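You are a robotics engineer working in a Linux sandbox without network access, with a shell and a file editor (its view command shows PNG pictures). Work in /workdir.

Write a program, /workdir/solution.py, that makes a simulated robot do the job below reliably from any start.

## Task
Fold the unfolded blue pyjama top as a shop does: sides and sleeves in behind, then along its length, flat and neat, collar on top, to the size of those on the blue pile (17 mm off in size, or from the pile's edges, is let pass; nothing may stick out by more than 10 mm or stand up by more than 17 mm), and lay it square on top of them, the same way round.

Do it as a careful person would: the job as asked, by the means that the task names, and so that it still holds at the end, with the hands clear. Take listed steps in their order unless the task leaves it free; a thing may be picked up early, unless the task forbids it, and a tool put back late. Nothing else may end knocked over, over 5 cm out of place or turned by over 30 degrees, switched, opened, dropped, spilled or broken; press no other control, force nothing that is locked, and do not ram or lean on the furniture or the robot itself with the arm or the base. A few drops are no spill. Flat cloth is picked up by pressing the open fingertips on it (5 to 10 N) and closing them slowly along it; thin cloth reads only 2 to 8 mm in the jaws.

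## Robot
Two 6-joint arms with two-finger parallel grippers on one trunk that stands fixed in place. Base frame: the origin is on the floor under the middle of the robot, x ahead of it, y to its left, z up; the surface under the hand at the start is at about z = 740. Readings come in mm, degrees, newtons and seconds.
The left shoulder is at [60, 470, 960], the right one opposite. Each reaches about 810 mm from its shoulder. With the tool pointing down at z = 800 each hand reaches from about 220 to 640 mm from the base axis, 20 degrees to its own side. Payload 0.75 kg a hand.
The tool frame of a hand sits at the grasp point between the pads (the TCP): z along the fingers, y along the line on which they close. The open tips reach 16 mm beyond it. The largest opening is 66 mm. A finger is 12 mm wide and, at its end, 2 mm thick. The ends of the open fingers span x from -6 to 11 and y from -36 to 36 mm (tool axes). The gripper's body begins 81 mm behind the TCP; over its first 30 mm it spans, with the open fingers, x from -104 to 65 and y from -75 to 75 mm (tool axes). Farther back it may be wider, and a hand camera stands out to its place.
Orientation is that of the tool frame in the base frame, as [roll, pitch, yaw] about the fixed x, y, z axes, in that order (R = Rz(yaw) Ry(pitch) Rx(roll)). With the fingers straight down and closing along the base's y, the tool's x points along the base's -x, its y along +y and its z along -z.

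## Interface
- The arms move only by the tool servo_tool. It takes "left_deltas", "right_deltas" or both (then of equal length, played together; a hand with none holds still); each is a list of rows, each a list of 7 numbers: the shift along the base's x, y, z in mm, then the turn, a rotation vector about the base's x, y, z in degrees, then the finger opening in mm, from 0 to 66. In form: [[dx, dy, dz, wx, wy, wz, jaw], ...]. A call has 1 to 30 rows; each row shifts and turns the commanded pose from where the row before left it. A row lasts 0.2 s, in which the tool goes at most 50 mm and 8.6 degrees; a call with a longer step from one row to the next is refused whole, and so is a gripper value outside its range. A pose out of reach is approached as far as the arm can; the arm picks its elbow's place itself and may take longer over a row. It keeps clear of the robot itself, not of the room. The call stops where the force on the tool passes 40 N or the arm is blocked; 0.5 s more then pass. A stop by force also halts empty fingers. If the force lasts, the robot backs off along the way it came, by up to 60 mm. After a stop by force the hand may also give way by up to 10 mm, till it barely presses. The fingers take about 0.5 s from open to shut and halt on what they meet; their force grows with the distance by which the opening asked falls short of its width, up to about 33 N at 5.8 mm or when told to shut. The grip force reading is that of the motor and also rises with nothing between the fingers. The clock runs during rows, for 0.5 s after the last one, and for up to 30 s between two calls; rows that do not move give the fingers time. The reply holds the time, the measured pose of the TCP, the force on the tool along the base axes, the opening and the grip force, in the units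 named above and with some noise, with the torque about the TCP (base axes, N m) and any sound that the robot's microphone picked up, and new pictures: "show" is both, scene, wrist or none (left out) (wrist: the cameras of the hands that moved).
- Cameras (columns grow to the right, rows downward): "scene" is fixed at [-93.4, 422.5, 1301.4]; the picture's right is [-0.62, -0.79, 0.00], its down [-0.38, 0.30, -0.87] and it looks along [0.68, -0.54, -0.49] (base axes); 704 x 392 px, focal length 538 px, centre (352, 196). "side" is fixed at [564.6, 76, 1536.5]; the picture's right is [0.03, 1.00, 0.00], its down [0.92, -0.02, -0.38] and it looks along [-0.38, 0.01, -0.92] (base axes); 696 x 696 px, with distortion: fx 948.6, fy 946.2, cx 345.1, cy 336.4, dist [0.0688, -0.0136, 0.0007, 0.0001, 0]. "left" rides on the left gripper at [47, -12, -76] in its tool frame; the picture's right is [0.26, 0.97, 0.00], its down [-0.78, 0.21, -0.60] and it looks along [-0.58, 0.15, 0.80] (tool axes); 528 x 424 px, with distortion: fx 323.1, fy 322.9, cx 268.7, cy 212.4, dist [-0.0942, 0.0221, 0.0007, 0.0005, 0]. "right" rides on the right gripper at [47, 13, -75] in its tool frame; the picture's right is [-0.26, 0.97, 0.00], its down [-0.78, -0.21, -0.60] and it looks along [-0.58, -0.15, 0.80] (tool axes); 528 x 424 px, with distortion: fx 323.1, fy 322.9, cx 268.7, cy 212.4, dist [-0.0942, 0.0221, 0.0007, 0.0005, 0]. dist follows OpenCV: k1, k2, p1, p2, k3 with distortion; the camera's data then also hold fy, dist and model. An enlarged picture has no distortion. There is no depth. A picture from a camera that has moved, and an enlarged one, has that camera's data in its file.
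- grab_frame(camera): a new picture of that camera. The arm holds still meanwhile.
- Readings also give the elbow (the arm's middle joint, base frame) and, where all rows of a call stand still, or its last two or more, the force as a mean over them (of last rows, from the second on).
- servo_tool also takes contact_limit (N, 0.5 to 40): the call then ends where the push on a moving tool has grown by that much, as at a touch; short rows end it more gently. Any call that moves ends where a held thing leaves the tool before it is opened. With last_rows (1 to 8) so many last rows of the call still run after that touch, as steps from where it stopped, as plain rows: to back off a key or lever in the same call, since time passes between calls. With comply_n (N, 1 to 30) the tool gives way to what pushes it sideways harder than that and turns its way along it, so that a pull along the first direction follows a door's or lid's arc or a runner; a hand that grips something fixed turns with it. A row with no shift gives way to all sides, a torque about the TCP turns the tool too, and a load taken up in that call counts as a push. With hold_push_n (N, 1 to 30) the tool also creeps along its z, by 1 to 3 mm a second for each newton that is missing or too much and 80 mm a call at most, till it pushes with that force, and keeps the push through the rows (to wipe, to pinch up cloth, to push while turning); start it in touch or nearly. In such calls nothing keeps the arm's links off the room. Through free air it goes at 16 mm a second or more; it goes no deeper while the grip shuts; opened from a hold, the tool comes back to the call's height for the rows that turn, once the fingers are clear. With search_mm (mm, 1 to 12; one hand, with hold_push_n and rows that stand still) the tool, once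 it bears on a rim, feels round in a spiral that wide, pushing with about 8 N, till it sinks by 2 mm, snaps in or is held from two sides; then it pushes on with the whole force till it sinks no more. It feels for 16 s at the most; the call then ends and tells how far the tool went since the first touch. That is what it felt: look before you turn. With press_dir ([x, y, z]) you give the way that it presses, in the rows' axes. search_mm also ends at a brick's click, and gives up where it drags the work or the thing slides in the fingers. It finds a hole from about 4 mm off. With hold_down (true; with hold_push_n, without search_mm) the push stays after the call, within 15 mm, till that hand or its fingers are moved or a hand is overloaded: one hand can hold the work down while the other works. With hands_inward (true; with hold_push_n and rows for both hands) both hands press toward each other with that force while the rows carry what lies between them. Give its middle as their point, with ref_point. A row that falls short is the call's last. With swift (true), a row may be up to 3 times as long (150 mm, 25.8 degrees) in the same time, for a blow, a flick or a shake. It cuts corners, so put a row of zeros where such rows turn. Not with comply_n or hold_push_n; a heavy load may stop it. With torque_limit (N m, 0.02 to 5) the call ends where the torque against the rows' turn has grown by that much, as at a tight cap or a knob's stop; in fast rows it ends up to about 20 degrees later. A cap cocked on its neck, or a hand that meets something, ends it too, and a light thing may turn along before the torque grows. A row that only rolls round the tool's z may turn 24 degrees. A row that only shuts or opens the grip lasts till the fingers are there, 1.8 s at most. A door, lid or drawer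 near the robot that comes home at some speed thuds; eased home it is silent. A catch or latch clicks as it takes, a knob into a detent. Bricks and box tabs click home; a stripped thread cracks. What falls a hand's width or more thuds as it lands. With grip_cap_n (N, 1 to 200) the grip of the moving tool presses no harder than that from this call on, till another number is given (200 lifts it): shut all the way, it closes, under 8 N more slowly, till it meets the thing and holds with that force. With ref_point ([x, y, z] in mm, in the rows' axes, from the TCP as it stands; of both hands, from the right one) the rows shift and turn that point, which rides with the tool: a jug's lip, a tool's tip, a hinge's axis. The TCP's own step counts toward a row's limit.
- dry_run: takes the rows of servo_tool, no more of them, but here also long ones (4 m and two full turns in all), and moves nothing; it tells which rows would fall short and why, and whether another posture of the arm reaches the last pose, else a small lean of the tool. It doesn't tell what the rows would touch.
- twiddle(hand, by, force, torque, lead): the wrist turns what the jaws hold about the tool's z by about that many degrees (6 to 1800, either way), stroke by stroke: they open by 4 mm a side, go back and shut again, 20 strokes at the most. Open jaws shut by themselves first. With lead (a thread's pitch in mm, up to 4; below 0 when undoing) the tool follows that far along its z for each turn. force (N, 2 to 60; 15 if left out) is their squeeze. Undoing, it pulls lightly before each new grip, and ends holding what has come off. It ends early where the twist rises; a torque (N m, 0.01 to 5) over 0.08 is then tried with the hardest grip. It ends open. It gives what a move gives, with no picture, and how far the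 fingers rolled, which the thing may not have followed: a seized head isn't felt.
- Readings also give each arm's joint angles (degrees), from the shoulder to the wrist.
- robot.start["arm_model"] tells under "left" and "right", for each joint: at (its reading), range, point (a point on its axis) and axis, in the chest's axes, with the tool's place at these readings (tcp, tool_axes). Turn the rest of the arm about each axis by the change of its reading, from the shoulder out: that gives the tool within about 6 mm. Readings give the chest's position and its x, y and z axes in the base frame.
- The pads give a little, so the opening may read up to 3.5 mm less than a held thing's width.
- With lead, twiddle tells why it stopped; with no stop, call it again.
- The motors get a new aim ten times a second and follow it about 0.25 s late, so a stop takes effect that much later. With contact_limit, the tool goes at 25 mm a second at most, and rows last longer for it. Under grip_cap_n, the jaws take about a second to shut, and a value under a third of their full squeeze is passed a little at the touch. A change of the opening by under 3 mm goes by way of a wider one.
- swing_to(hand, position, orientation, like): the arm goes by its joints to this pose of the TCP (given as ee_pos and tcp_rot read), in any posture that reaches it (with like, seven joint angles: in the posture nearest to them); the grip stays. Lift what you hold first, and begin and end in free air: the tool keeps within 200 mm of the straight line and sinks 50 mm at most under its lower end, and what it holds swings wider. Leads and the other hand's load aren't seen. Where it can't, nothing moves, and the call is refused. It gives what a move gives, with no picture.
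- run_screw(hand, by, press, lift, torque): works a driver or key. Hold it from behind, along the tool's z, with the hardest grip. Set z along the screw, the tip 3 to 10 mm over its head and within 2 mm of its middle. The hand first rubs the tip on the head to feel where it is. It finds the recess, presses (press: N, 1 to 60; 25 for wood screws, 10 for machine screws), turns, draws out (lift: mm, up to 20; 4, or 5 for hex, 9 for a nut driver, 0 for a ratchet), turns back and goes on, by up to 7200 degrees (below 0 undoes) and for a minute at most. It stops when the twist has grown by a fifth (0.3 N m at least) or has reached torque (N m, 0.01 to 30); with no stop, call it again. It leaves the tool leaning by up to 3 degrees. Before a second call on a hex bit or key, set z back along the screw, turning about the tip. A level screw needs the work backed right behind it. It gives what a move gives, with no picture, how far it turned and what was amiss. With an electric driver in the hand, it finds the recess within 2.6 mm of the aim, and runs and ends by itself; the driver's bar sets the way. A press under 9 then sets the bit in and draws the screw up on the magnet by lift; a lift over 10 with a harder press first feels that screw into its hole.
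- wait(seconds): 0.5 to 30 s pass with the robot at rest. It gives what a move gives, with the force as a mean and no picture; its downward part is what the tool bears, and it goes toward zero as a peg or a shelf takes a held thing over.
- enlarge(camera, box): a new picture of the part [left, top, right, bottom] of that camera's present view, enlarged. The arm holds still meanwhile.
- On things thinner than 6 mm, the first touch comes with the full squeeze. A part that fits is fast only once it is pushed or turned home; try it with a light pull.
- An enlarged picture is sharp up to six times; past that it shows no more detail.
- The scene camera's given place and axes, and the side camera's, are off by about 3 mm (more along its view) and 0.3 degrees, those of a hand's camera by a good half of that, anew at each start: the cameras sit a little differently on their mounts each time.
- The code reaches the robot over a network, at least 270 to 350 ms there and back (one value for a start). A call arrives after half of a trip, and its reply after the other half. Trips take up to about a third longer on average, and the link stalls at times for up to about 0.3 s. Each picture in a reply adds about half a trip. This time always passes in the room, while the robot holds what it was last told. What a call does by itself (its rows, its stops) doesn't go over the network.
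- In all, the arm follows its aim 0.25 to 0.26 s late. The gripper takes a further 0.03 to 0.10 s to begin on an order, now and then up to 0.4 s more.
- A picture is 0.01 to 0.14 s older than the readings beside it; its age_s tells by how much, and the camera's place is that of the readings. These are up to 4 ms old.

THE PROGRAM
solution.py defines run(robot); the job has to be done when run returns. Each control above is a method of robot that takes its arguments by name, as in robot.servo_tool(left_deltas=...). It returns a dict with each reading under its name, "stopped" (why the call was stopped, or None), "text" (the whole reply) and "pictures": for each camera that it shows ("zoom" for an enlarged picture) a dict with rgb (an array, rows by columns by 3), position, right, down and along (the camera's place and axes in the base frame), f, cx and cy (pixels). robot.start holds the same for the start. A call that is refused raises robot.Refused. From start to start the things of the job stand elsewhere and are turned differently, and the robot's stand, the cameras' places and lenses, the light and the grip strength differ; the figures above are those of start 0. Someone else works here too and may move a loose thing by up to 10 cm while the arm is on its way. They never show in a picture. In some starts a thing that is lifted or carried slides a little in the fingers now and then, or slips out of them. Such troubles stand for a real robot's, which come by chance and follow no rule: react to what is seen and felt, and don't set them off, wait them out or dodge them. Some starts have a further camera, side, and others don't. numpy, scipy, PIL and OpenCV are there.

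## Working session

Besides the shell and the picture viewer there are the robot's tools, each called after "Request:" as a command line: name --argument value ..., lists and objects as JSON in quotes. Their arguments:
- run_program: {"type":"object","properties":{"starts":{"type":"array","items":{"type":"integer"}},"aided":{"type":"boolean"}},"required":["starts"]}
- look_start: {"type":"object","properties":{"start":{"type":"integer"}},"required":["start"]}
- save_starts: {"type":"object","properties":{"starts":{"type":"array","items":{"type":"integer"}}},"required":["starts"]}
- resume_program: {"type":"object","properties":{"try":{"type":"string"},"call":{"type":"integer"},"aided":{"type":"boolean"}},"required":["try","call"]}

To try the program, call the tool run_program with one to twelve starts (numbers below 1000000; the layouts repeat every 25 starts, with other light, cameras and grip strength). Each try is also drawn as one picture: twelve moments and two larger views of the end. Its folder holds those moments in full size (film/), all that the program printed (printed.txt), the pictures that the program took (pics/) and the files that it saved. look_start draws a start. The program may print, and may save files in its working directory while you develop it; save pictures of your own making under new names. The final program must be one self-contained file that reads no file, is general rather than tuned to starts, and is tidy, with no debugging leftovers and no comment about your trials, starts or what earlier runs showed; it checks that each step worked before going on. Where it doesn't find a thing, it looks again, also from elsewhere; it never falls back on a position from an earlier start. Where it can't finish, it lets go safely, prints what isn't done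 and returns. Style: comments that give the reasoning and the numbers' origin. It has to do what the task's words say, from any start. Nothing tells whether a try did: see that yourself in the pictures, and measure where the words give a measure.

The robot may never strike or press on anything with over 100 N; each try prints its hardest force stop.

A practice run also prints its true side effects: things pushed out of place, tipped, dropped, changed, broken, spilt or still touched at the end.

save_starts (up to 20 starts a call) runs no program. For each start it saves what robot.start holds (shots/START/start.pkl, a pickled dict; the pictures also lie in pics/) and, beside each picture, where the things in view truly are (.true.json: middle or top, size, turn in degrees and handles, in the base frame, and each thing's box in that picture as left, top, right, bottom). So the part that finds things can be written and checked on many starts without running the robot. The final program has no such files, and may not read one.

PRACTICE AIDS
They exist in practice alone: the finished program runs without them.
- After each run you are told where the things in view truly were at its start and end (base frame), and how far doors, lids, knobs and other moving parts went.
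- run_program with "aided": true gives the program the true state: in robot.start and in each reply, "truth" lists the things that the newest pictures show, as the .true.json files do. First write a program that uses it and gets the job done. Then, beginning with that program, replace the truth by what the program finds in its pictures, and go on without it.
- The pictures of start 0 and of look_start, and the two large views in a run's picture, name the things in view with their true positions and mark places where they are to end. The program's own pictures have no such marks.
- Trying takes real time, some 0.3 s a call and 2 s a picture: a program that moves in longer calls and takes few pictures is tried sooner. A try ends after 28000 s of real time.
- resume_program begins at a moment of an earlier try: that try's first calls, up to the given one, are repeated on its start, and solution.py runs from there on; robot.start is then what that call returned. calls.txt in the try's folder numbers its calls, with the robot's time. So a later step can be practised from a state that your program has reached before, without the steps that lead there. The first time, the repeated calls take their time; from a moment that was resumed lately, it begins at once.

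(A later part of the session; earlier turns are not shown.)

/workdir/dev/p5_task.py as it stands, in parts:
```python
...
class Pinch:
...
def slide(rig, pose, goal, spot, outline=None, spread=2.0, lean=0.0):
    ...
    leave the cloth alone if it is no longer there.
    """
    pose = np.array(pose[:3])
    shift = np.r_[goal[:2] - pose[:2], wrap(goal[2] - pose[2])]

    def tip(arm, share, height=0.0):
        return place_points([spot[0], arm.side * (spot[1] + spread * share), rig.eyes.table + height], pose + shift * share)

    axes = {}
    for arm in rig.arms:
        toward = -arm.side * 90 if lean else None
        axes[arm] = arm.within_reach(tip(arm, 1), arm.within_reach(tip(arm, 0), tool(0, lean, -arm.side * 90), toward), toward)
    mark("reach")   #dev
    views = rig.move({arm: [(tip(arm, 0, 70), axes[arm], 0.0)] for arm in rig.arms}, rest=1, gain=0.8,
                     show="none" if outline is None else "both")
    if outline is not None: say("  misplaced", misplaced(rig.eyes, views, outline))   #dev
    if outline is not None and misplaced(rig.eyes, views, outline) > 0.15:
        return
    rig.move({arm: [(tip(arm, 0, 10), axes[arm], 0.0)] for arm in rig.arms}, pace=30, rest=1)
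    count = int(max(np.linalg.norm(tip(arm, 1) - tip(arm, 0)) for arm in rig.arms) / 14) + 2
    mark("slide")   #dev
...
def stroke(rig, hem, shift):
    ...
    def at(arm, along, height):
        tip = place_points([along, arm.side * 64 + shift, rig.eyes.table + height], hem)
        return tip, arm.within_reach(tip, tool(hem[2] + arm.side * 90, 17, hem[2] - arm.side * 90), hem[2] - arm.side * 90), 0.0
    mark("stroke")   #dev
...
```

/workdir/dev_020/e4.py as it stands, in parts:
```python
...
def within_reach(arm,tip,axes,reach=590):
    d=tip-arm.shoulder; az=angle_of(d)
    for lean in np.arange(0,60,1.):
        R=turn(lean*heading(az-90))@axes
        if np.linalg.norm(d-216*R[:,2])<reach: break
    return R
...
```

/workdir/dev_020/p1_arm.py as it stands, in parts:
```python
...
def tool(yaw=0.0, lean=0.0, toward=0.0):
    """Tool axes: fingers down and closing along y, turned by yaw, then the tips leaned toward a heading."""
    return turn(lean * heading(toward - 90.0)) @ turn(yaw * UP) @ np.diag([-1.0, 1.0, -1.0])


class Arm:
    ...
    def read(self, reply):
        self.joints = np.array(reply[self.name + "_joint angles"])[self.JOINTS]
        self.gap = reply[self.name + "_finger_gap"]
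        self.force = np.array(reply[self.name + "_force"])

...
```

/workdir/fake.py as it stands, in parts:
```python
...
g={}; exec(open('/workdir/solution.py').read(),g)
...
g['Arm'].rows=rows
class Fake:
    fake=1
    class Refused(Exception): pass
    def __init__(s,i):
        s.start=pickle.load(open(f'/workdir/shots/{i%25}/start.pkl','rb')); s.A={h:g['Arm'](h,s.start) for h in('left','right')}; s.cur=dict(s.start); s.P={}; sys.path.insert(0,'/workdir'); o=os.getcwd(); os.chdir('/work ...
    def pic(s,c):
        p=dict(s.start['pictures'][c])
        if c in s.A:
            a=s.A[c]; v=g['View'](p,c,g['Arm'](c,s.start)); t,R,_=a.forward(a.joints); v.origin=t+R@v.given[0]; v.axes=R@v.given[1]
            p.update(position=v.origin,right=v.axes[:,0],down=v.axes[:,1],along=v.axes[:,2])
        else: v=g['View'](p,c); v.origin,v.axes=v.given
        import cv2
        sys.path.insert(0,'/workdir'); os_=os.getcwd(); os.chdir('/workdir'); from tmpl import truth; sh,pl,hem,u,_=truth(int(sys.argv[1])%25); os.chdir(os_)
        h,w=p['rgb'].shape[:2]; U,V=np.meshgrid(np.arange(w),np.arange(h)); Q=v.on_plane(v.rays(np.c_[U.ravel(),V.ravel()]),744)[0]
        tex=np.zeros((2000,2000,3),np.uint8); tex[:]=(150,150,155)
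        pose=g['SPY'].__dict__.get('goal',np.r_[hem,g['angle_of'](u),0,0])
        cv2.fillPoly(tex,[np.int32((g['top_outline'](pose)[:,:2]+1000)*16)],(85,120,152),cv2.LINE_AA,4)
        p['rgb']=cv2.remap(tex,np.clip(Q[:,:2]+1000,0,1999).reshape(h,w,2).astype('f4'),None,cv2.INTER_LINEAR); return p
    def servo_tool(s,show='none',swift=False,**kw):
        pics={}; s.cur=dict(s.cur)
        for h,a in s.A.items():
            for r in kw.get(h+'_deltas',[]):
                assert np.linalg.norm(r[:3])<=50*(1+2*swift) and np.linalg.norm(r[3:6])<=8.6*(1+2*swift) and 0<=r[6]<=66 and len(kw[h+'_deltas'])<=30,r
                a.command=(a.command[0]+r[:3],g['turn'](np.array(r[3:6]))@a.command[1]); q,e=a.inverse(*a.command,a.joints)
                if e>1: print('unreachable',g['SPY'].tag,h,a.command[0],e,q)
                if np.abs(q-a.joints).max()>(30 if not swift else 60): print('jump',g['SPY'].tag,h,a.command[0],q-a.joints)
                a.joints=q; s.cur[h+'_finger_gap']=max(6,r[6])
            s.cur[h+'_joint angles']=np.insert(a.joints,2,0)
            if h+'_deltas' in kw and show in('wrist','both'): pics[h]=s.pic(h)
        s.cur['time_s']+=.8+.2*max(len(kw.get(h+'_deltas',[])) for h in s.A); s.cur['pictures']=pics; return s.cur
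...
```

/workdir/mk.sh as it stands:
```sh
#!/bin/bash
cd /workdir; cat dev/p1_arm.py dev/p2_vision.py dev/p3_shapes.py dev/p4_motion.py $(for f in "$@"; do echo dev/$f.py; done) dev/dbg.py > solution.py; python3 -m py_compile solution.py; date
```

```bash
cd /workdir && python3 - <<'E'
s=open('fake.py').read()
s=s.replace("        cv2.fillPoly(tex,","        if g['SPY'].tag!='hang': cv2.fillPoly(tex,")
s=s.replace("class Fake:","g['misplaced']=lambda *a:0.; g['outermost']=lambda *a:(-300,90)\ng['locate']=lambda rig,outline,guess,spread,ignore,what,views=None:(np.array(guess,float),views or g['survey'](rig))\nclass Fake:")
s=s.replace("s.cur[h+'_finger_gap']=max(6,r[6])","s.cur[h+'_finger_gap']=max(7,r[6])")
open('fake.py','w').write(s)
E
for s in 550 553 566 573; do echo == $s; timeout 500 python3 fake.py $s | head -12; tail -2 /tmp/fake_start$s/log.txt | cut -c1-200; done; grep -v truth /tmp/fake_start573/log.txt | cut -c1-150 | head -40
```

```text
== 550
placed [  0.   0.   0. 228. 185.] cov 0.0 0.0
#76 156.8s rt4 side_view s_pile | r [294.1  95.9 800. ] e=[-0.  0.  0.] F=[ 0.3 -0.2 -0.7] gap=66.0
== 553
plan unreachable stroke left [552.9   8.  759.6] 40
plan unreachable stroke left [555.7   8.  758.9] 87
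plan unreachable stroke left [558.6   8.  758.2] 135
plan unreachable stroke left [561.4   8.  757.4] 182
plan unreachable stroke left [564.3   8.  756.7] 228
plan unreachable stroke left [567.1   8.  756. ] 273
plan unreachable stroke left [570.    8.  755.3] 318
plan unreachable stroke left [570.    8.  761.1] 273
plan unreachable stroke left [570.    8.  766.9] 228
plan unreachable stroke left [570.    8.  772.8] 178
plan unreachable stroke left [570.    8.  778.6] 136
plan unreachable stroke left [570.    8.  784.4] 90
placed [  0.   0.   0. 228. 185.] cov 0.0 0.0
#81 174.6s rt4 side_view s_pile | r [303.9  82.6 800. ] e=[-0.  0.  0.] F=[-0.9 -0.4 -0.8] gap=66.0
== 566
placed [  0.   0.   0. 228. 185.] cov 0.0 0.0
#80 170.6s rt4 side_view s_pile | r [264.2  95.7 800. ] e=[-0.  0.  0.] F=[-0.1 -0.1 -0.4] gap=66.0
== 573
plan unreachable stroke left [562.    8.  761.8] 5
plan unreachable stroke left [570.    8.  759.8] 46
plan unreachable stroke left [570.    8.  774.8] 17
placed [  0.   0.   0. 228. 185.] cov 0.0 0.0
#80 169.6s rt4 side_view s_pile | r [302.9  53.6 800. ] e=[-0.   0.1 -0. ] F=[-0.3  0.2 -0.3] gap=66.0
#1 2.0s rt0 calibrate calibrate | l [ 270.  115. 1150.] e=[-0.  0. -0.] F=[ 0.3 -0.3  0.2] gap=66.0 | r [ 270. -165. 1150.] e=[-0. -0. -0.] F=[-0.3  0
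#2 4.6s rt0 calibrate calibrate | l [330. 135. 860.] e=[-0.  0. -0.] F=[ 0.3 -0.3  0.2] gap=66.0 | r [ 330. -185.  860.] e=[-0. -0. -0.] F=[-0.3  0.2 
#3 6.6s rt0 calibrate calibrate | l [430. 135. 900.] e=[-0.  0. -0.] F=[ 0.3 -0.3  0.2] gap=66.0 | r [ 430. -185.  900.] e=[-0. -0. -0.] F=[-0.3  0.2 
top [675.8 -32.3   6.7   0.3   0.3] 1.0 0.0 739.7511677690105 [ 0.3  0.1 -0.1  0.1 -0.1  0.5] [ 0.  -0.6  1.   0.2 -0.5 -0.3]
#4 9.4s rt1 look_down_on pile0 | l [ 340.  380. 1120.] e=[-0.  0. -0.] F=[ 0.3 -0.3  0.2] gap=66.0
pile [ 536.7   49.6 -173.6   -1. ] [0.3522012578616352, 0.375]
#5 12.8s rt1 slide reach | l [488.5  61.4 809.8] e=[-0.  0. -0.] F=[ 0.3 -0.3  0.2] gap=7 | r [ 515.5 -167.   809.8] e=[-0. -0. -0.] F=[-0.3  0.2 -0.3
  misplaced 0.0
#6 14.2s rt1 slide reach | l [488.5  61.4 749.8] e=[-0.  0. -0.] F=[ 0.3 -0.3  0.2] gap=7 | r [ 515.5 -167.1  749.8] e=[-0. -0. -0.] F=[-0.3  0.2 -0.3
#7 16.8s rt1 slide slide | l [501.   67.  749.7] e=[12.5  5.6 -0. ] F=[ 0.3 -0.3  0.2] gap=7 | r [ 500.8 -167.2  749.7] e=[-14.6  -0.1  -0. ] F=[-0.3 
#8 18.2s rt1 slide slide | l [501.   67.  815.7] e=[-0.  0.  6.] F=[ 0.3 -0.3  0.2] gap=7 | r [ 500.8 -167.2  815.7] e=[0. 0. 6.] F=[-0.3  0.2 -0.3] g
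#9 20.8s rt1 survey survey0 | l [ 330.  190. 1020.] e=[-0.  0. -0.] F=[ 0.3 -0.3  0.2] gap=66.0 | r [ 330. -190. 1020.] e=[-0. -0. -0.] F=[-0.3  0.2 -
  hem end [ 0.7 -3.7  0.2  0.  -0. ]
#11 23.6s rt1 slide reach | l [596.2  84.  809.8] e=[-0.  0.  0.] F=[ 0.3 -0.3  0.2] gap=7 | r [ 597.2 -192.   809.8] e=[-0. -0.  0.] F=[-0.3  0.2 -0.
  misplaced 0.0
#12 25.0s rt1 slide reach | l [596.2  84.  749.8] e=[-0.  0.  0.] F=[ 0.3 -0.3  0.2] gap=7 | r [ 597.2 -192.   749.8] e=[-0. -0.  0.] F=[-0.3  0.2 -0.
#13 27.8s rt1 slide slide | l [626.   89.9 749.8] e=[29.8  5.9  0. ] F=[ 0.3 -0.3  0.2] gap=7 | r [ 626.6 -189.6  749.8] e=[29.4  2.4  0. ] F=[-0.3  0
#14 29.2s rt1 slide slide | l [626.   89.9 815.8] e=[-0.  0.  6.] F=[ 0.3 -0.3  0.2] gap=7 | r [ 626.6 -189.6  815.8] e=[-0.  0.  6.] F=[-0.3  0.2 -0.
#15 32.0s rt2 survey survey0 | l [ 330.  190. 1020.] e=[-0.  0. -0.] F=[ 0.3 -0.3  0.2] gap=66.0 | r [ 330. -190. 1020.] e=[-0. -0. -0.] F=[-0.3  0.2 
squared [706.  -50.    0.    0.3   0.3] [706.  -50.    0.    0.3   0.3]
#17 34.2s rt2 hover hover | l [369.  205.  829.8] e=[-0.  0.  0.] F=[ 0.3 -0.3  0.2] gap=40.0 | r [ 369.  -305.   829.7] e=[-0. -0. -0.] F=[-0.3  0.2 
#18 35.6s rt2 hover hover | l [369.  205.  779.8] e=[-0.  0.  0.] F=[ 0.3 -0.3  0.2] gap=40.0 | r [ 369.  -305.   779.8] e=[-0. -0.  0.] F=[-0.3  0.2 
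#19 37.2s rt2 close_on down | l [368.9 203.5 745.8] e=[-0.  0.  0.] F=[ 0.3 -0.3  0.2] gap=40.0 | r [ 366.1 -311.1  745.8] e=[-0. -0.  0.] F=[-0.3  0.
#20 40.0s rt2 close_on press | l [368.9 203.5 745.8] e=[-0.  0.  0.] F=[ 0.3 -0.3  0.2] gap=40.0 | r [ 366.1 -311.1  745.8] e=[-0. -0.  0.] F=[-0.3  0
#21 41.6s rt2 close_on close | l [368.8 183.5 745.7] e=[ -0. -20.  -0.] F=[ 0.3 -0.3  0.2] gap=7 | r [ 366.2 -291.3  745.8] e=[ 0.  19.8  0. ] F=[-0.3
#22 44.8s rt2 fold_side over | r [374.  -25.2 802.6] e=[-0. -0.  9.] F=[-0.3  0.2 -0.3] gap=7
#23 46.6s rt2 fold_side over | r [340.    2.  757.7] e=[-0. -0. -0.] F=[-0.3  0.2 -0.3] gap=7
#24 48.0s rt2 fold_side open | r [340.   14.  757.7] e=[-0. -0. -0.] F=[-0.3  0.2 -0.3] gap=30.0
#25 50.6s rt2 fold_side open | r [ 330. -220.  900.] e=[-0. -0. -0.] F=[-0.3  0.2 -0.3] gap=66.0
#26 53.8s rt2 fold_side over | l [374.  -74.9 802.7] e=[-0.  0.  9.] F=[ 0.3 -0.3  0.2] gap=7
#27 55.6s rt2 fold_side over | l [ 340.  -102.   757.7] e=[-0.  0. -0.] F=[ 0.3 -0.3  0.2] gap=7
#28 57.0s rt2 fold_side open | l [ 340.  -114.   757.7] e=[-0.  0. -0.] F=[ 0.3 -0.3  0.2] gap=30.0
#29 60.0s rt2 fold_side open | l [330. 220. 900.] e=[-0.  0. -0.] F=[ 0.3 -0.3  0.2] gap=66.0
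#30 61.6s rt2 survey survey1 | l [ 330.  190. 1020.] e=[-0.  0. -0.] F=[ 0.3 -0.3  0.2] gap=66.0 | r [ 330. -190. 1020.] e=[-0. -0. -0.] F=[-0.3  0.2 
outermost [(-300, 90), (-300, 90)]
strip [706. -50.   0.  92.  92.  92.  92.  92.  92.]
#32 65.8s rt2 hover hover | l [281.4  32.5 842. ] e=[ 0.  0. -0.] F=[ 0.3 -0.3  0.2] gap=41.0 | r [ 281.4 -132.5  842. ] e=[-0. -0. -0.] F=[-0.3  0.2 
#33 67.2s rt2 hover hover | l [281.4  32.5 787. ] e=[-0.  0. -0.] F=[ 0.3 -0.3  0.2] gap=41.0 | r [ 281.4 -132.5  787. ] e=[-0.  0.  0.] F=[-0.3  0.2 
#34 68.8s rt2 close_on down | l [281.4  32.5 748. ] e=[-0.  0. -0.] F=[ 0.3 -0.3  0.2] gap=41.0 | r [ 281.4 -132.5  748. ] e=[ 0.  0. -0.] F=[-0.3  0.
#35 71.6s rt2 close_on press | l [281.4  32.5 748. ] e=[-0.  0. -0.] F=[ 0.3 -0.3  0.2] gap=41.0 | r [ 281.4 -132.5  748. ] e=[ 0.  0. -0.] F=[-0.3  0
```

```bash
cd /workdir && python3 - <<'E'
p='/workdir/dev/p5_task.py'; s=open(p).read()
s=s.replace('''    axes = {}
    for arm in rig.arms:
        toward = -arm.side * 90 if lean else None
        axes[arm] = arm.within_reach(tip(arm, 1), arm.within_reach(tip(arm, 0), tool(0, lean, -arm.side * 90), toward), toward)
''','''    axes = {arm: arm.within_reach(tip(arm, 1), arm.within_reach(tip(arm, 0), tool(0, lean, -arm.side * 90))) for arm in rig.arms}
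''')
s=s.replace("return tip, arm.within_reach(tip, tool(hem[2] + arm.side * 90, 17, hem[2] - arm.side * 90), hem[2] - arm.side * 90), 0.0","return tip, arm.within_reach(tip, tool(hem[2], 20, hem[2] - arm.side * 80)), 0.0")
open(p,'w').write(s)
E
./mk.sh p5_task var; for s in 553 573 551; do echo == $s; timeout 500 python3 fake.py $s | head -12; tail -1 /tmp/fake_start$s/log.txt | cut -c1-200; done
```

```text
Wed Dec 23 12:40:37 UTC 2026
== 553
#80 166.0s rt5 side_view s_pile | r [303.9  82.6 800. ] e=[-0.  0.  0.] F=[-0.9 -0.4 -0.8] gap=66.0
== 573
#80 165.0s rt5 side_view s_pile | r [302.9  53.6 800. ] e=[-0.   0.1 -0. ] F=[-0.3  0.2 -0.3] gap=66.0
== 551
#80 165.6s rt4 side_view s_pile | r [274.7  94.7 800. ] e=[-0.  0.  0.] F=[ 0.2  0.2 -1.3] gap=66.0
```

Request:
run_program --starts '[550,551,552,553,555,556,558,561,563,566,569,573]' --aided true

```text
start 550: the program ran to its end; ended at 73 s after 36 calls; force stops 0; side effects: pyjama top is still touched; picture: runs/021_start550/film.png
truly, at the start (base frame, mm): unfolded blue pyjama top middle [436.0, 49.0, 742.0], its own corners (two of the hem, then the upper outer ends) [[648.0, 240.0, 742.0], [684.0, -91.0, 742.0], [349.0, -214.0, 743.0], [295.0, 288.0, 743.0]], the middle of its top edge [234.0, 27.0, 742.0], 100% lying open; folded blue pyjama top middle [361.0, 475.0, 771.0], turned -84.0 degrees
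truly, at the end (base frame, mm): unfolded blue pyjama top middle [467.0, -27.0, 742.0], its own corners (two of the hem, then the upper outer ends) [[698.0, 138.0, 742.0], [695.0, -194.0, 742.0], [354.0, -262.0, 741.0], [364.0, 212.0, 741.0]], the middle of its top edge [270.0, -25.0, 742.0], 100% lying open; folded blue pyjama top middle [361.0, 475.0, 771.0], turned -84.0 degrees; folded blue pyjama top middle [361.0, 482.0, 750.0], turned -87.0 degrees; parcel leaflet middle [642.0, 520.0, 873.0], turned 90.0 degrees
truly, parts that move: small brown box left top flap turns from 90 (shut) to 0 (open) degrees: 0 at the start, 0 to 0 on the way, 0 at the end; small brown box front top flap turns from 90 (shut) to 0 (open) degrees: 0 at the start, 0 to 0 on the way, 0 at the end; small brown box back top flap turns from 90 (shut) to 0 (open) degrees: 0 at the start, 0 to 0 on the way, 0 at the end; small brown box right top flap turns from 90 (shut) to 0 (open) degrees: -0 at the start, -0 to -0 on the way, -0 at the end; small brown box back wall turns from 90 (shut) to 0 (open) degrees: 178 at the start, 178 to 178 on the way, 178 at the end; small brown box left wall turns from 90 (shut) to 0 (open) degrees: 2 at the start, 2 to 2 on the way, 2 at the end; small brown box left bottom flap turns from 90 (shut) to 0 (open) degrees: 0 at the start, 0 to 0 on the way, 0 at the end; small brown box back bottom flap turns from 90 (shut) to 0 (open) degrees: 0 at the start, 0 to 0 on the way, 0 at the end
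^^^^^^
  File "solution.py", line 850, in take_sleeves
    pick_up(rig, pinches, 6.0, 1.95, "a sleeve")
    ~~~~~~~^^^^^^^^^^^^^^^^^^^^^^^^^^^^^^^^^^^^^
  File "solution.py", line 658, in pick_up
    raise Trouble(what + " could not be picked up")
<run_path>.Trouble: a sleeve could not be picked up

start 551: the program ran to its end; ended at 50 s after 24 calls; force stops 0; side effects: none; picture: runs/021_start551/film.png
truly, at the start (base frame, mm): unfolded blue pyjama top middle [436.0, -69.0, 742.0], its own corners (two of the hem, then the upper outer ends) [[628.0, 142.0, 742.0], [697.0, -184.0, 742.0], [376.0, -339.0, 743.0], [273.0, 154.0, 742.0]], the middle of its top edge [238.0, -110.0, 742.0], 100% lying open; folded blue pyjama top middle [328.0, 397.0, 771.0], turned -67.0 degrees
truly, at the end (base frame, mm): unfolded blue pyjama top middle [439.0, -66.0, 743.0], its own corners (two of the hem, then the upper outer ends) [[666.0, 94.0, 742.0], [631.0, -238.0, 742.0], [363.0, -322.0, 742.0], [313.0, 179.0, 741.0]], the middle of its top edge [249.0, -80.0, 742.0], 99% lying open
truly, parts that move: small brown box back top flap turns from 90 (shut) to 0 (open) degrees: 0 at the start, 0 to 0 on the way, 0 at the end; small brown box right top flap turns from 90 (shut) to 0 (open) degrees: -0 at the start, -0 to -0 on the way, -0 at the end; small brown box left top flap turns from 90 (shut) to 0 (open) degrees: 0 at the start, 0 to 0 on the way, 0 at the end; small brown box front top flap turns from 90 (shut) to 0 (open) degrees: 0 at the start, 0 to 0 on the way, 0 at the end; small brown box back wall turns from 90 (shut) to 0 (open) degrees: 178 at the start, 178 to 178 on the way, 178 at the end; small brown box left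 wall turns from 90 (shut) to 0 (open) degrees: 2 at the start, 2 to 2 on the way, 2 at the end
y", line 790, in find_top
    return locate(rig, top_outline, guess, [15, 15, 4, 0.01, 0.01], pile_outline(pile), "the unfolded top")
  File "solution.py", line 738, in locate
    raise Trouble(what + " is not to be seen lying flat")
<run_path>.Trouble: the unfolded top is not to be seen lying flat

start 552: the program ran to its end; ended at 202 s after 91 calls; force stops 0; side effects: none; picture: runs/021_start552/film.png
truly, at the start (base frame, mm): unfolded blue pyjama top middle [437.0, -27.0, 742.0], its own corners (two of the hem, then the upper outer ends) [[646.0, 167.0, 742.0], [687.0, -164.0, 742.0], [354.0, -291.0, 743.0], [292.0, 210.0, 743.0]], the middle of its top edge [236.0, -51.0, 742.0], 100% lying open; folded blue pyjama top middle [331.0, 406.0, 771.0], turned -115.0 degrees; folded blue pyjama top middle [330.0, 415.0, 750.0], turned -118.0 degrees
truly, at the end (base frame, mm): unfolded blue pyjama top middle [340.0, 415.0, 797.0], its own corners (two of the hem, then the upper outer ends) [[426.0, 458.0, 789.0], [385.0, 326.0, 787.0], [397.0, 455.0, 807.0], [411.0, 444.0, 800.0]], the middle of its top edge [448.0, 392.0, 783.0], 26% lying open; folded blue pyjama top middle [344.0, 423.0, 771.0], turned -114.0 degrees; folded blue pyjama top middle [342.0, 431.0, 750.0], turned -116.0 degrees; parcel leaflet middle [592.0, 470.0, 873.0], turned 90.0 degrees
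truly, parts that move: small brown box back top flap turns from 90 (shut) to 0 (open) degrees: 0 at the start, 0 to 0 on the way, 0 at the end; small brown box right top flap turns from 90 (shut) to 0 (open) degrees: -0 at the start, -0 to -0 on the way, -0 at the end; small brown box front top flap turns from 90 (shut) to 0 (open) degrees: 0 at the start, 0 to 0 on the way, 0 at the end; small brown box left top flap turns from 90 (shut) to 0 (open) degrees: 0 at the start, 0 to 0 on the way, 0 at the end; small brown box back wall turns from 90 (shut) to 0 (open) degrees: 178 at the start, 178 to 178 on the way, 178 at the end; small brown box left wall turns from 90 (shut) to 0 (open) degrees: 2 at the start, 2 to 2 on the way, 2 at the end; small brown box back bottom flap turns from 90 (shut) to 0 (open) degrees: 0 at the start, 0 to 0 on the way, 0 at the end

start 553: the program ran to its end; ended at 180 s after 80 calls; force stops 0; side effects: none; picture: runs/021_start553/film.png
truly, at the start (base frame, mm): unfolded blue pyjama top middle [467.0, -88.0, 742.0], its own corners (two of the hem, then the upper outer ends) [[709.0, 63.0, 742.0], [687.0, -269.0, 742.0], [336.0, -332.0, 743.0], [369.0, 171.0, 743.0]], the middle of its top edge [264.0, -75.0, 742.0], 100% lying open; folded blue pyjama top middle [356.0, 378.0, 771.0], turned -82.0 degrees; folded blue pyjama top middle [356.0, 386.0, 750.0], turned -84.0 degrees
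truly, at the end (base frame, mm): unfolded blue pyjama top middle [331.0, 378.0, 795.0], its own corners (two of the hem, then the upper outer ends) [[382.0, 454.0, 787.0], [401.0, 306.0, 790.0], [372.0, 428.0, 803.0], [358.0, 476.0, 799.0]], the middle of its top edge [447.0, 377.0, 783.0], 27% lying open; folded blue pyjama top middle [356.0, 378.0, 771.0], turned -82.0 degrees; folded blue pyjama top middle [356.0, 386.0, 750.0], turned -84.0 degrees; parcel leaflet middle [641.0, 420.0, 873.0], turned 90.0 degrees
truly, parts that move: small brown box back top flap turns from 90 (shut) to 0 (open) degrees: 0 at the start, 0 to 0 on the way, 0 at the end; small brown box front top flap turns from 90 (shut) to 0 (open) degrees: 0 at the start, 0 to 0 on the way, 0 at the end; small brown box right top flap turns from 90 (shut) to 0 (open) degrees: -0 at the start, -0 to -0 on the way, -0 at the end; small brown box left top flap turns from 90 (shut) to 0 (open) degrees: 0 at the start, 0 to 0 on the way, 0 at the end; small brown box back wall turns from 90 (shut) to 0 (open) degrees: 178 at the start, 178 to 178 on the way, 178 at the end; small brown box back bottom flap turns from 90 (shut) to 0 (open) degrees: 0 at the start, 0 to 0 on the way, 0 at the end; small brown box left wall turns from 90 (shut) to 0 (open) degrees: 2 at the start, 2 to 2 on the way, 2 at the end; small brown box left bottom flap turns from 90 (shut) to 0 (open) degrees: 0 at the start, 0 to 0 on the way, 0 at the end

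start 555: the program ran to its end; ended at 165 s after 76 calls; force stops 0; side effects: none; picture: runs/021_start555/film.png
truly, at the start (base frame, mm): unfolded blue pyjama top middle [416.0, -10.0, 742.0], its own corners (two of the hem, then the upper outer ends) [[628.0, 181.0, 742.0], [664.0, -150.0, 742.0], [331.0, -272.0, 742.0], [275.0, 229.0, 743.0]], the middle of its top edge [214.0, -32.0, 742.0], 100% lying open; folded blue pyjama top middle [323.0, 401.0, 771.0], turned -70.0 degrees; folded blue pyjama top middle [321.0, 405.0, 750.0], turned -73.0 degrees; parcel leaflet middle [591.0, 470.0, 873.0], turned 90.0 degrees
truly, at the end (base frame, mm): unfolded blue pyjama top middle [312.0, 411.0, 803.0], its own corners (two of the hem, then the upper outer ends) [[193.0, 439.0, 771.0], [317.0, 488.0, 790.0], [372.0, 397.0, 805.0], [362.0, 409.0, 842.0]], the middle of its top edge [372.0, 486.0, 790.0], 21% lying open; folded blue pyjama top middle [325.0, 401.0, 771.0], turned -70.0 degrees; folded blue pyjama top middle [322.0, 406.0, 750.0], turned -73.0 degrees; parcel leaflet middle [591.0, 470.0, 873.0], turned 90.0 degrees
truly, parts that move: small brown box back top flap turns from 90 (shut) to 0 (open) degrees: 0 at the start, 0 to 0 on the way, 0 at the end; small brown box right top flap turns from 90 (shut) to 0 (open) degrees: -0 at the start, -0 to -0 on the way, -0 at the end; small brown box front top flap turns from 90 (shut) to 0 (open) degrees: 0 at the start, 0 to 0 on the way, 0 at the end; small brown box left top flap turns from 90 (shut) to 0 (open) degrees: 0 at the start, 0 to 0 on the way, 0 at the end; small brown box left wall turns from 90 (shut) to 0 (open) degrees: 2 at the start, 2 to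 2 on the way, 2 at the end; small brown box back wall turns from 90 (shut) to 0 (open) degrees: 178 at the start, 178 to 178 on the way, 178 at the end; small brown box back bottom flap turns from 90 (shut) to 0 (open) degrees: 0 at the start, 0 to 0 on the way, 0 at the end; small brown box left bottom flap turns from 90 (shut) to 0 (open) degrees: 0 at the start, 0 to 0 on the way, 0 at the end

start 556: the program ran to its end; ended at 167 s after 75 calls; force stops 0; side effects: none; picture: runs/021_start556/film.png
truly, at the start (base frame, mm): unfolded blue pyjama top middle [432.0, -68.0, 742.0], its own corners (two of the hem, then the upper outer ends) [[646.0, 121.0, 742.0], [679.0, -210.0, 742.0], [343.0, -330.0, 743.0], [292.0, 172.0, 743.0]], the middle of its top edge [230.0, -88.0, 742.0], 100% lying open; folded blue pyjama top middle [356.0, 394.0, 771.0], turned -96.0 degrees; folded blue pyjama top middle [354.0, 392.0, 750.0], turned -99.0 degrees
truly, at the end (base frame, mm): unfolded blue pyjama top middle [341.0, 391.0, 796.0], its own corners (two of the hem, then the upper outer ends) [[412.0, 475.0, 787.0], [424.0, 320.0, 787.0], [378.0, 436.0, 795.0], [394.0, 413.0, 787.0]], the middle of its top edge [451.0, 403.0, 783.0], 26% lying open; folded blue pyjama top middle [356.0, 394.0, 771.0], turned -96.0 degrees; folded blue pyjama top middle [354.0, 392.0, 750.0], turned -99.0 degrees; parcel leaflet middle [641.0, 420.0, 873.0], turned 90.0 degrees
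truly, parts that move: small brown box left top flap turns from 90 (shut) to 0 (open) degrees: 0 at the start, 0 to 0 on the way, 0 at the end; small brown box front top flap turns from 90 (shut) to 0 (open) degrees: 0 at the start, 0 to 0 on the way, 0 at the end; small brown box back top flap turns from 90 (shut) to 0 (open) degrees: 0 at the start, 0 to 0 on the way, 0 at the end; small brown box right top flap turns from 90 (shut) to 0 (open) degrees: -0 at the start, -0 to -0 on the way, -0 at the end; small brown box back wall turns from 90 (shut) to 0 (open) degrees: 178 at the start, 178 to 178 on the way, 178 at the end; small brown box back bottom flap turns from 90 (shut) to 0 (open) degrees: 0 at the start, 0 to 0 on the way, 0 at the end; small brown box left wall turns from 90 (shut) to 0 (open) degrees: 2 at the start, 2 to 2 on the way, 2 at the end
in move
    self.check(reply, ways)
    ~~~~~~~~~~^^^^^^^^^^^^^
  File "solution.py", line 553, in check
    raise Stopped("a move was stopped: " + reply["stopped"])
<run_path>.Stopped: a move was stopped: stopped in row 3 (left hand): the arm was blocked; the commanded pose is now the measured one

start 558: the program ran to its end; ended at 181 s after 82 calls; force stops 0; side effects: none; picture: runs/021_start558/film.png
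truly, at the start (base frame, mm): unfolded blue pyjama top middle [429.0, -53.0, 742.0], its own corners (two of the hem, then the upper outer ends) [[643.0, 136.0, 742.0], [676.0, -195.0, 742.0], [341.0, -315.0, 743.0], [289.0, 187.0, 743.0]], the middle of its top edge [227.0, -73.0, 742.0], 100% lying open; folded blue pyjama top middle [386.0, 369.0, 771.0], turned -97.0 degrees; folded blue pyjama top middle [385.0, 366.0, 750.0], turned -100.0 degrees; parcel leaflet middle [641.0, 420.0, 873.0], turned 90.0 degrees
truly, at the end (base frame, mm): unfolded blue pyjama top middle [392.0, 365.0, 795.0], its own corners (two of the hem, then the upper outer ends) [[461.0, 442.0, 788.0], [463.0, 289.0, 788.0], [418.0, 413.0, 802.0], [445.0, 435.0, 802.0]], the middle of its top edge [499.0, 363.0, 781.0], 27% lying open; folded blue pyjama top middle [386.0, 369.0, 771.0], turned -97.0 degrees; folded blue pyjama top middle [385.0, 366.0, 750.0], turned -100.0 degrees; parcel leaflet middle [641.0, 420.0, 873.0], turned 90.0 degrees
truly, parts that move: small brown box left top flap turns from 90 (shut) to 0 (open) degrees: 0 at the start, 0 to 0 on the way, 0 at the end; small brown box front top flap turns from 90 (shut) to 0 (open) degrees: 0 at the start, 0 to 0 on the way, 0 at the end; small brown box back top flap turns from 90 (shut) to 0 (open) degrees: 0 at the start, 0 to 0 on the way, 0 at the end; small brown box right top flap turns from 90 (shut) to 0 (open) degrees: -0 at the start, -0 to -0 on the way, -0 at the end; small brown box back wall turns from 90 (shut) to 0 (open) degrees: 178 at the start, 178 to 178 on the way, 178 at the end; small brown box left wall turns from 90 (shut) to 0 (open) degrees: 2 at the start, 2 to 2 on the way,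 2 at the end; small brown box back bottom flap turns from 90 (shut) to 0 (open) degrees: 0 at the start, 0 to 0 on the way, 0 at the end

start 561: the program ran to its end; ended at 42 s after 18 calls; force stops 0; side effects: none; picture: runs/021_start561/film.png
truly, at the start (base frame, mm): unfolded blue pyjama top middle [457.0, -65.0, 742.0], its own corners (two of the hem, then the upper outer ends) [[678.0, 116.0, 742.0], [698.0, -216.0, 742.0], [358.0, -324.0, 743.0], [327.0, 180.0, 743.0]], the middle of its top edge [254.0, -77.0, 742.0], 100% lying open; folded blue pyjama top middle [358.0, 376.0, 771.0], turned -96.0 degrees; folded blue pyjama top middle [356.0, 374.0, 750.0], turned -99.0 degrees
truly, at the end (base frame, mm): unfolded blue pyjama top middle [438.0, -59.0, 743.0], its own corners (two of the hem, then the upper outer ends) [[668.0, 99.0, 742.0], [639.0, -233.0, 742.0], [361.0, -312.0, 742.0], [318.0, 187.0, 741.0]], the middle of its top edge [249.0, -71.0, 742.0], 99% lying open
truly, parts that move: small brown box left top flap turns from 90 (shut) to 0 (open) degrees: 0 at the start, 0 to 0 on the way, 0 at the end; small brown box back top flap turns from 90 (shut) to 0 (open) degrees: 0 at the start, 0 to 0 on the way, 0 at the end; small brown box front top flap turns from 90 (shut) to 0 (open) degrees: 0 at the start, 0 to 0 on the way, 0 at the end; small brown box right top flap turns from 90 (shut) to 0 (open) degrees: -0 at the start, -0 to -0 on the way, -0 at the end
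y", line 790, in find_top
    return locate(rig, top_outline, guess, [15, 15, 4, 0.01, 0.01], pile_outline(pile), "the unfolded top")
  File "solution.py", line 738, in locate
    raise Trouble(what + " is not to be seen lying flat")
<run_path>.Trouble: the unfolded top is not to be seen lying flat

start 563: the program ran to its end; ended at 98 s after 48 calls; force stops 0; side effects: pyjama top is still touched; picture: runs/021_start563/film.png
truly, at the start (base frame, mm): unfolded blue pyjama top middle [432.0, -38.0, 742.0], its own corners (two of the hem, then the upper outer ends) [[629.0, 168.0, 742.0], [690.0, -159.0, 742.0], [365.0, -307.0, 743.0], [273.0, 189.0, 743.0]], the middle of its top edge [233.0, -76.0, 742.0], 100% lying open; folded blue pyjama top middle [342.0, 403.0, 771.0], turned -95.0 degrees; folded blue pyjama top middle [340.0, 402.0, 750.0], turned -97.0 degrees
truly, at the end (base frame, mm): unfolded blue pyjama top middle [472.0, -28.0, 742.0], its own corners (two of the hem, then the upper outer ends) [[706.0, 133.0, 742.0], [696.0, -199.0, 742.0], [356.0, -255.0, 741.0], [370.0, 210.0, 740.0]], the middle of its top edge [274.0, -22.0, 742.0], 100% lying open; folded blue pyjama top middle [342.0, 403.0, 771.0], turned -95.0 degrees; folded blue pyjama top middle [340.0, 402.0, 750.0], turned -97.0 degrees; parcel leaflet middle [591.0, 470.0, 873.0], turned 90.0 degrees; pink baby slipper middle [815.0, 314.0, 763.0], turned -86.0 degrees; small brown box back top flap middle [822.0, 142.0, 754.0], turned to 0.0 degrees (shut 90.0, open 0.0); small brown box right top flap middle [826.0, 170.0, 747.0], turned to -0.0 degrees (shut 90.0, open 0.0)
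truly, parts that move: small brown box back top flap turns from 90 (shut) to 0 (open) degrees: 0 at the start, 0 to 0 on the way, 0 at the end; small brown box right top flap turns from 90 (shut) to 0 (open) degrees: -0 at the start, -0 to -0 on the way, -0 at the end; small brown box front top flap turns from 90 (shut) to 0 (open) degrees: 0 at the start, 0 to 0 on the way, 0 at the end; small brown box left top flap turns from 90 (shut) to 0 (open) degrees: 0 at the start, 0 to 0 on the way, 0 at the end; small brown box left wall turns from 90 (shut) to 0 (open) degrees: 2 at the start, 2 to 2 on the way, 2 at the end; small brown box back wall turns from 90 (shut) to 0 (open) degrees: 178 at the start, 178 to 178 on the way, 178 at the end; small brown box back bottom flap turns from 90 (shut) to 0 (open) degrees: 0 at the start, 0 to 0 on the way, 0 at the end; small brown box front bottom flap turns from 90 (shut) to 0 (open) degrees: 0 at the start, 0 to 0 on the way, 0 at the end
^^^^^^
  File "solution.py", line 850, in take_sleeves
    pick_up(rig, pinches, 6.0, 1.95, "a sleeve")
    ~~~~~~~^^^^^^^^^^^^^^^^^^^^^^^^^^^^^^^^^^^^^
  File "solution.py", line 658, in pick_up
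    raise Trouble(what + " could not be picked up")
<run_path>.Trouble: a sleeve could not be picked up

start 566: the program ran to its end; ended at 186 s after 80 calls; force stops 0; side effects: none; picture: runs/021_start566/film.png
truly, at the start (base frame, mm): unfolded blue pyjama top middle [432.0, 18.0, 742.0], its own corners (two of the hem, then the upper outer ends) [[633.0, 220.0, 742.0], [688.0, -108.0, 742.0], [360.0, -250.0, 743.0], [277.0, 248.0, 743.0]], the middle of its top edge [232.0, -15.0, 742.0], 100% lying open; folded blue pyjama top middle [329.0, 463.0, 771.0], turned -108.0 degrees; folded blue pyjama top middle [327.0, 468.0, 750.0], turned -111.0 degrees; parcel leaflet middle [591.0, 520.0, 873.0], turned 90.0 degrees
truly, at the end (base frame, mm): unfolded blue pyjama top middle [318.0, 469.0, 795.0], its own corners (two of the hem, then the upper outer ends) [[405.0, 526.0, 789.0], [370.0, 377.0, 788.0], [355.0, 503.0, 799.0], [371.0, 546.0, 802.0]], the middle of its top edge [430.0, 440.0, 783.0], 28% lying open; folded blue pyjama top middle [332.0, 474.0, 771.0], turned -109.0 degrees; folded blue pyjama top middle [330.0, 479.0, 750.0], turned -112.0 degrees; parcel leaflet middle [591.0, 520.0, 873.0], turned 90.0 degrees
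truly, parts that move: small brown box back top flap turns from 90 (shut) to 0 (open) degrees: 0 at the start, 0 to 0 on the way, 0 at the end; small brown box front top flap turns from 90 (shut) to 0 (open) degrees: 0 at the start, 0 to 0 on the way, 0 at the end; small brown box right top flap turns from 90 (shut) to 0 (open) degrees: -0 at the start, -0 to -0 on the way, -0 at the end; small brown box left top flap turns from 90 (shut) to 0 (open) degrees: 0 at the start, 0 to 0 on the way, 0 at the end; small brown box left wall turns from 90 (shut) to 0 (open) degrees: 2 at the start, 2 to 2 on the way, 2 at the end; small brown box back wall turns from 90 (shut) to 0 (open) degrees: 178 at the start, 178 to 178 on the way, 178 at the end; small brown box back bottom flap turns from 90 (shut) to 0 (open) degrees: 0 at the start, 0 to 0 on the way, 0 at the end; small brown box front bottom flap turns from 90 (shut) to 0 (open) degrees: 0 at the start, 0 to 0 on the way, 0 at the end

start 569: the program ran to its end; ended at 65 s after 30 calls; force stops 0; side effects: none; picture: runs/021_start569/film.png
truly, at the start (base frame, mm): unfolded blue pyjama top middle [441.0, -62.0, 742.0], its own corners (two of the hem, then the upper outer ends) [[645.0, 138.0, 742.0], [695.0, -191.0, 742.0], [366.0, -329.0, 743.0], [289.0, 170.0, 743.0]], the middle of its top edge [241.0, -93.0, 742.0], 100% lying open; folded blue pyjama top middle [394.0, 370.0, 771.0], turned -95.0 degrees; folded blue pyjama top middle [392.0, 369.0, 750.0], turned -98.0 degrees
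truly, at the end (base frame, mm): unfolded blue pyjama top middle [437.0, -62.0, 743.0], its own corners (two of the hem, then the upper outer ends) [[668.0, 90.0, 742.0], [622.0, -240.0, 742.0], [361.0, -315.0, 742.0], [315.0, 186.0, 741.0]], the middle of its top edge [249.0, -73.0, 742.0], 98% lying open
truly, parts that move: small brown box left top flap turns from 90 (shut) to 0 (open) degrees: 0 at the start, 0 to 0 on the way, 0 at the end; small brown box front top flap turns from 90 (shut) to 0 (open) degrees: 0 at the start, 0 to 0 on the way, 0 at the end; small brown box back top flap turns from 90 (shut) to 0 (open) degrees: 0 at the start, 0 to 0 on the way, 0 at the end; small brown box right top flap turns from 90 (shut) to 0 (open) degrees: -0 at the start, -0 to -0 on the way, -0 at the end
y", line 790, in find_top
    return locate(rig, top_outline, guess, [15, 15, 4, 0.01, 0.01], pile_outline(pile), "the unfolded top")
  File "solution.py", line 738, in locate
    raise Trouble(what + " is not to be seen lying flat")
<run_path>.Trouble: the unfolded top is not to be seen lying flat

start 573: the program ran to its end; ended at 76 s after 36 calls; force stops 0; side effects: none; picture: runs/021_start573/film.png
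truly, at the start (base frame, mm): unfolded blue pyjama top middle [445.0, -57.0, 742.0], its own corners (two of the hem, then the upper outer ends) [[656.0, 135.0, 742.0], [694.0, -196.0, 742.0], [359.0, -321.0, 743.0], [302.0, 181.0, 743.0]], the middle of its top edge [243.0, -80.0, 742.0], 100% lying open; folded blue pyjama top middle [355.0, 349.0, 771.0], turned -87.0 degrees; folded blue pyjama top middle [354.0, 354.0, 750.0], turned -90.0 degrees; parcel leaflet middle [641.0, 420.0, 873.0], turned 90.0 degrees
truly, at the end (base frame, mm): unfolded blue pyjama top middle [439.0, -64.0, 743.0], its own corners (two of the hem, then the upper outer ends) [[671.0, 89.0, 742.0], [629.0, -242.0, 742.0], [357.0, -317.0, 742.0], [319.0, 185.0, 741.0]], the middle of its top edge [248.0, -73.0, 742.0], 99% lying open
truly, parts that move: small brown box front top flap turns from 90 (shut) to 0 (open) degrees: 0 at the start, 0 to 0 on the way, 0 at the end; small brown box back top flap turns from 90 (shut) to 0 (open) degrees: 0 at the start, 0 to 0 on the way, 0 at the end; small brown box right top flap turns from 90 (shut) to 0 (open) degrees: -0 at the start, -0 to -0 on the way, -0 at the end
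y", line 790, in find_top
    return locate(rig, top_outline, guess, [15, 15, 4, 0.01, 0.01], pile_outline(pile), "the unfolded top")
  File "solution.py", line 738, in locate
    raise Trouble(what + " is not to be seen lying flat")
<run_path>.Trouble: the unfolded top is not to be seen lying flat
```

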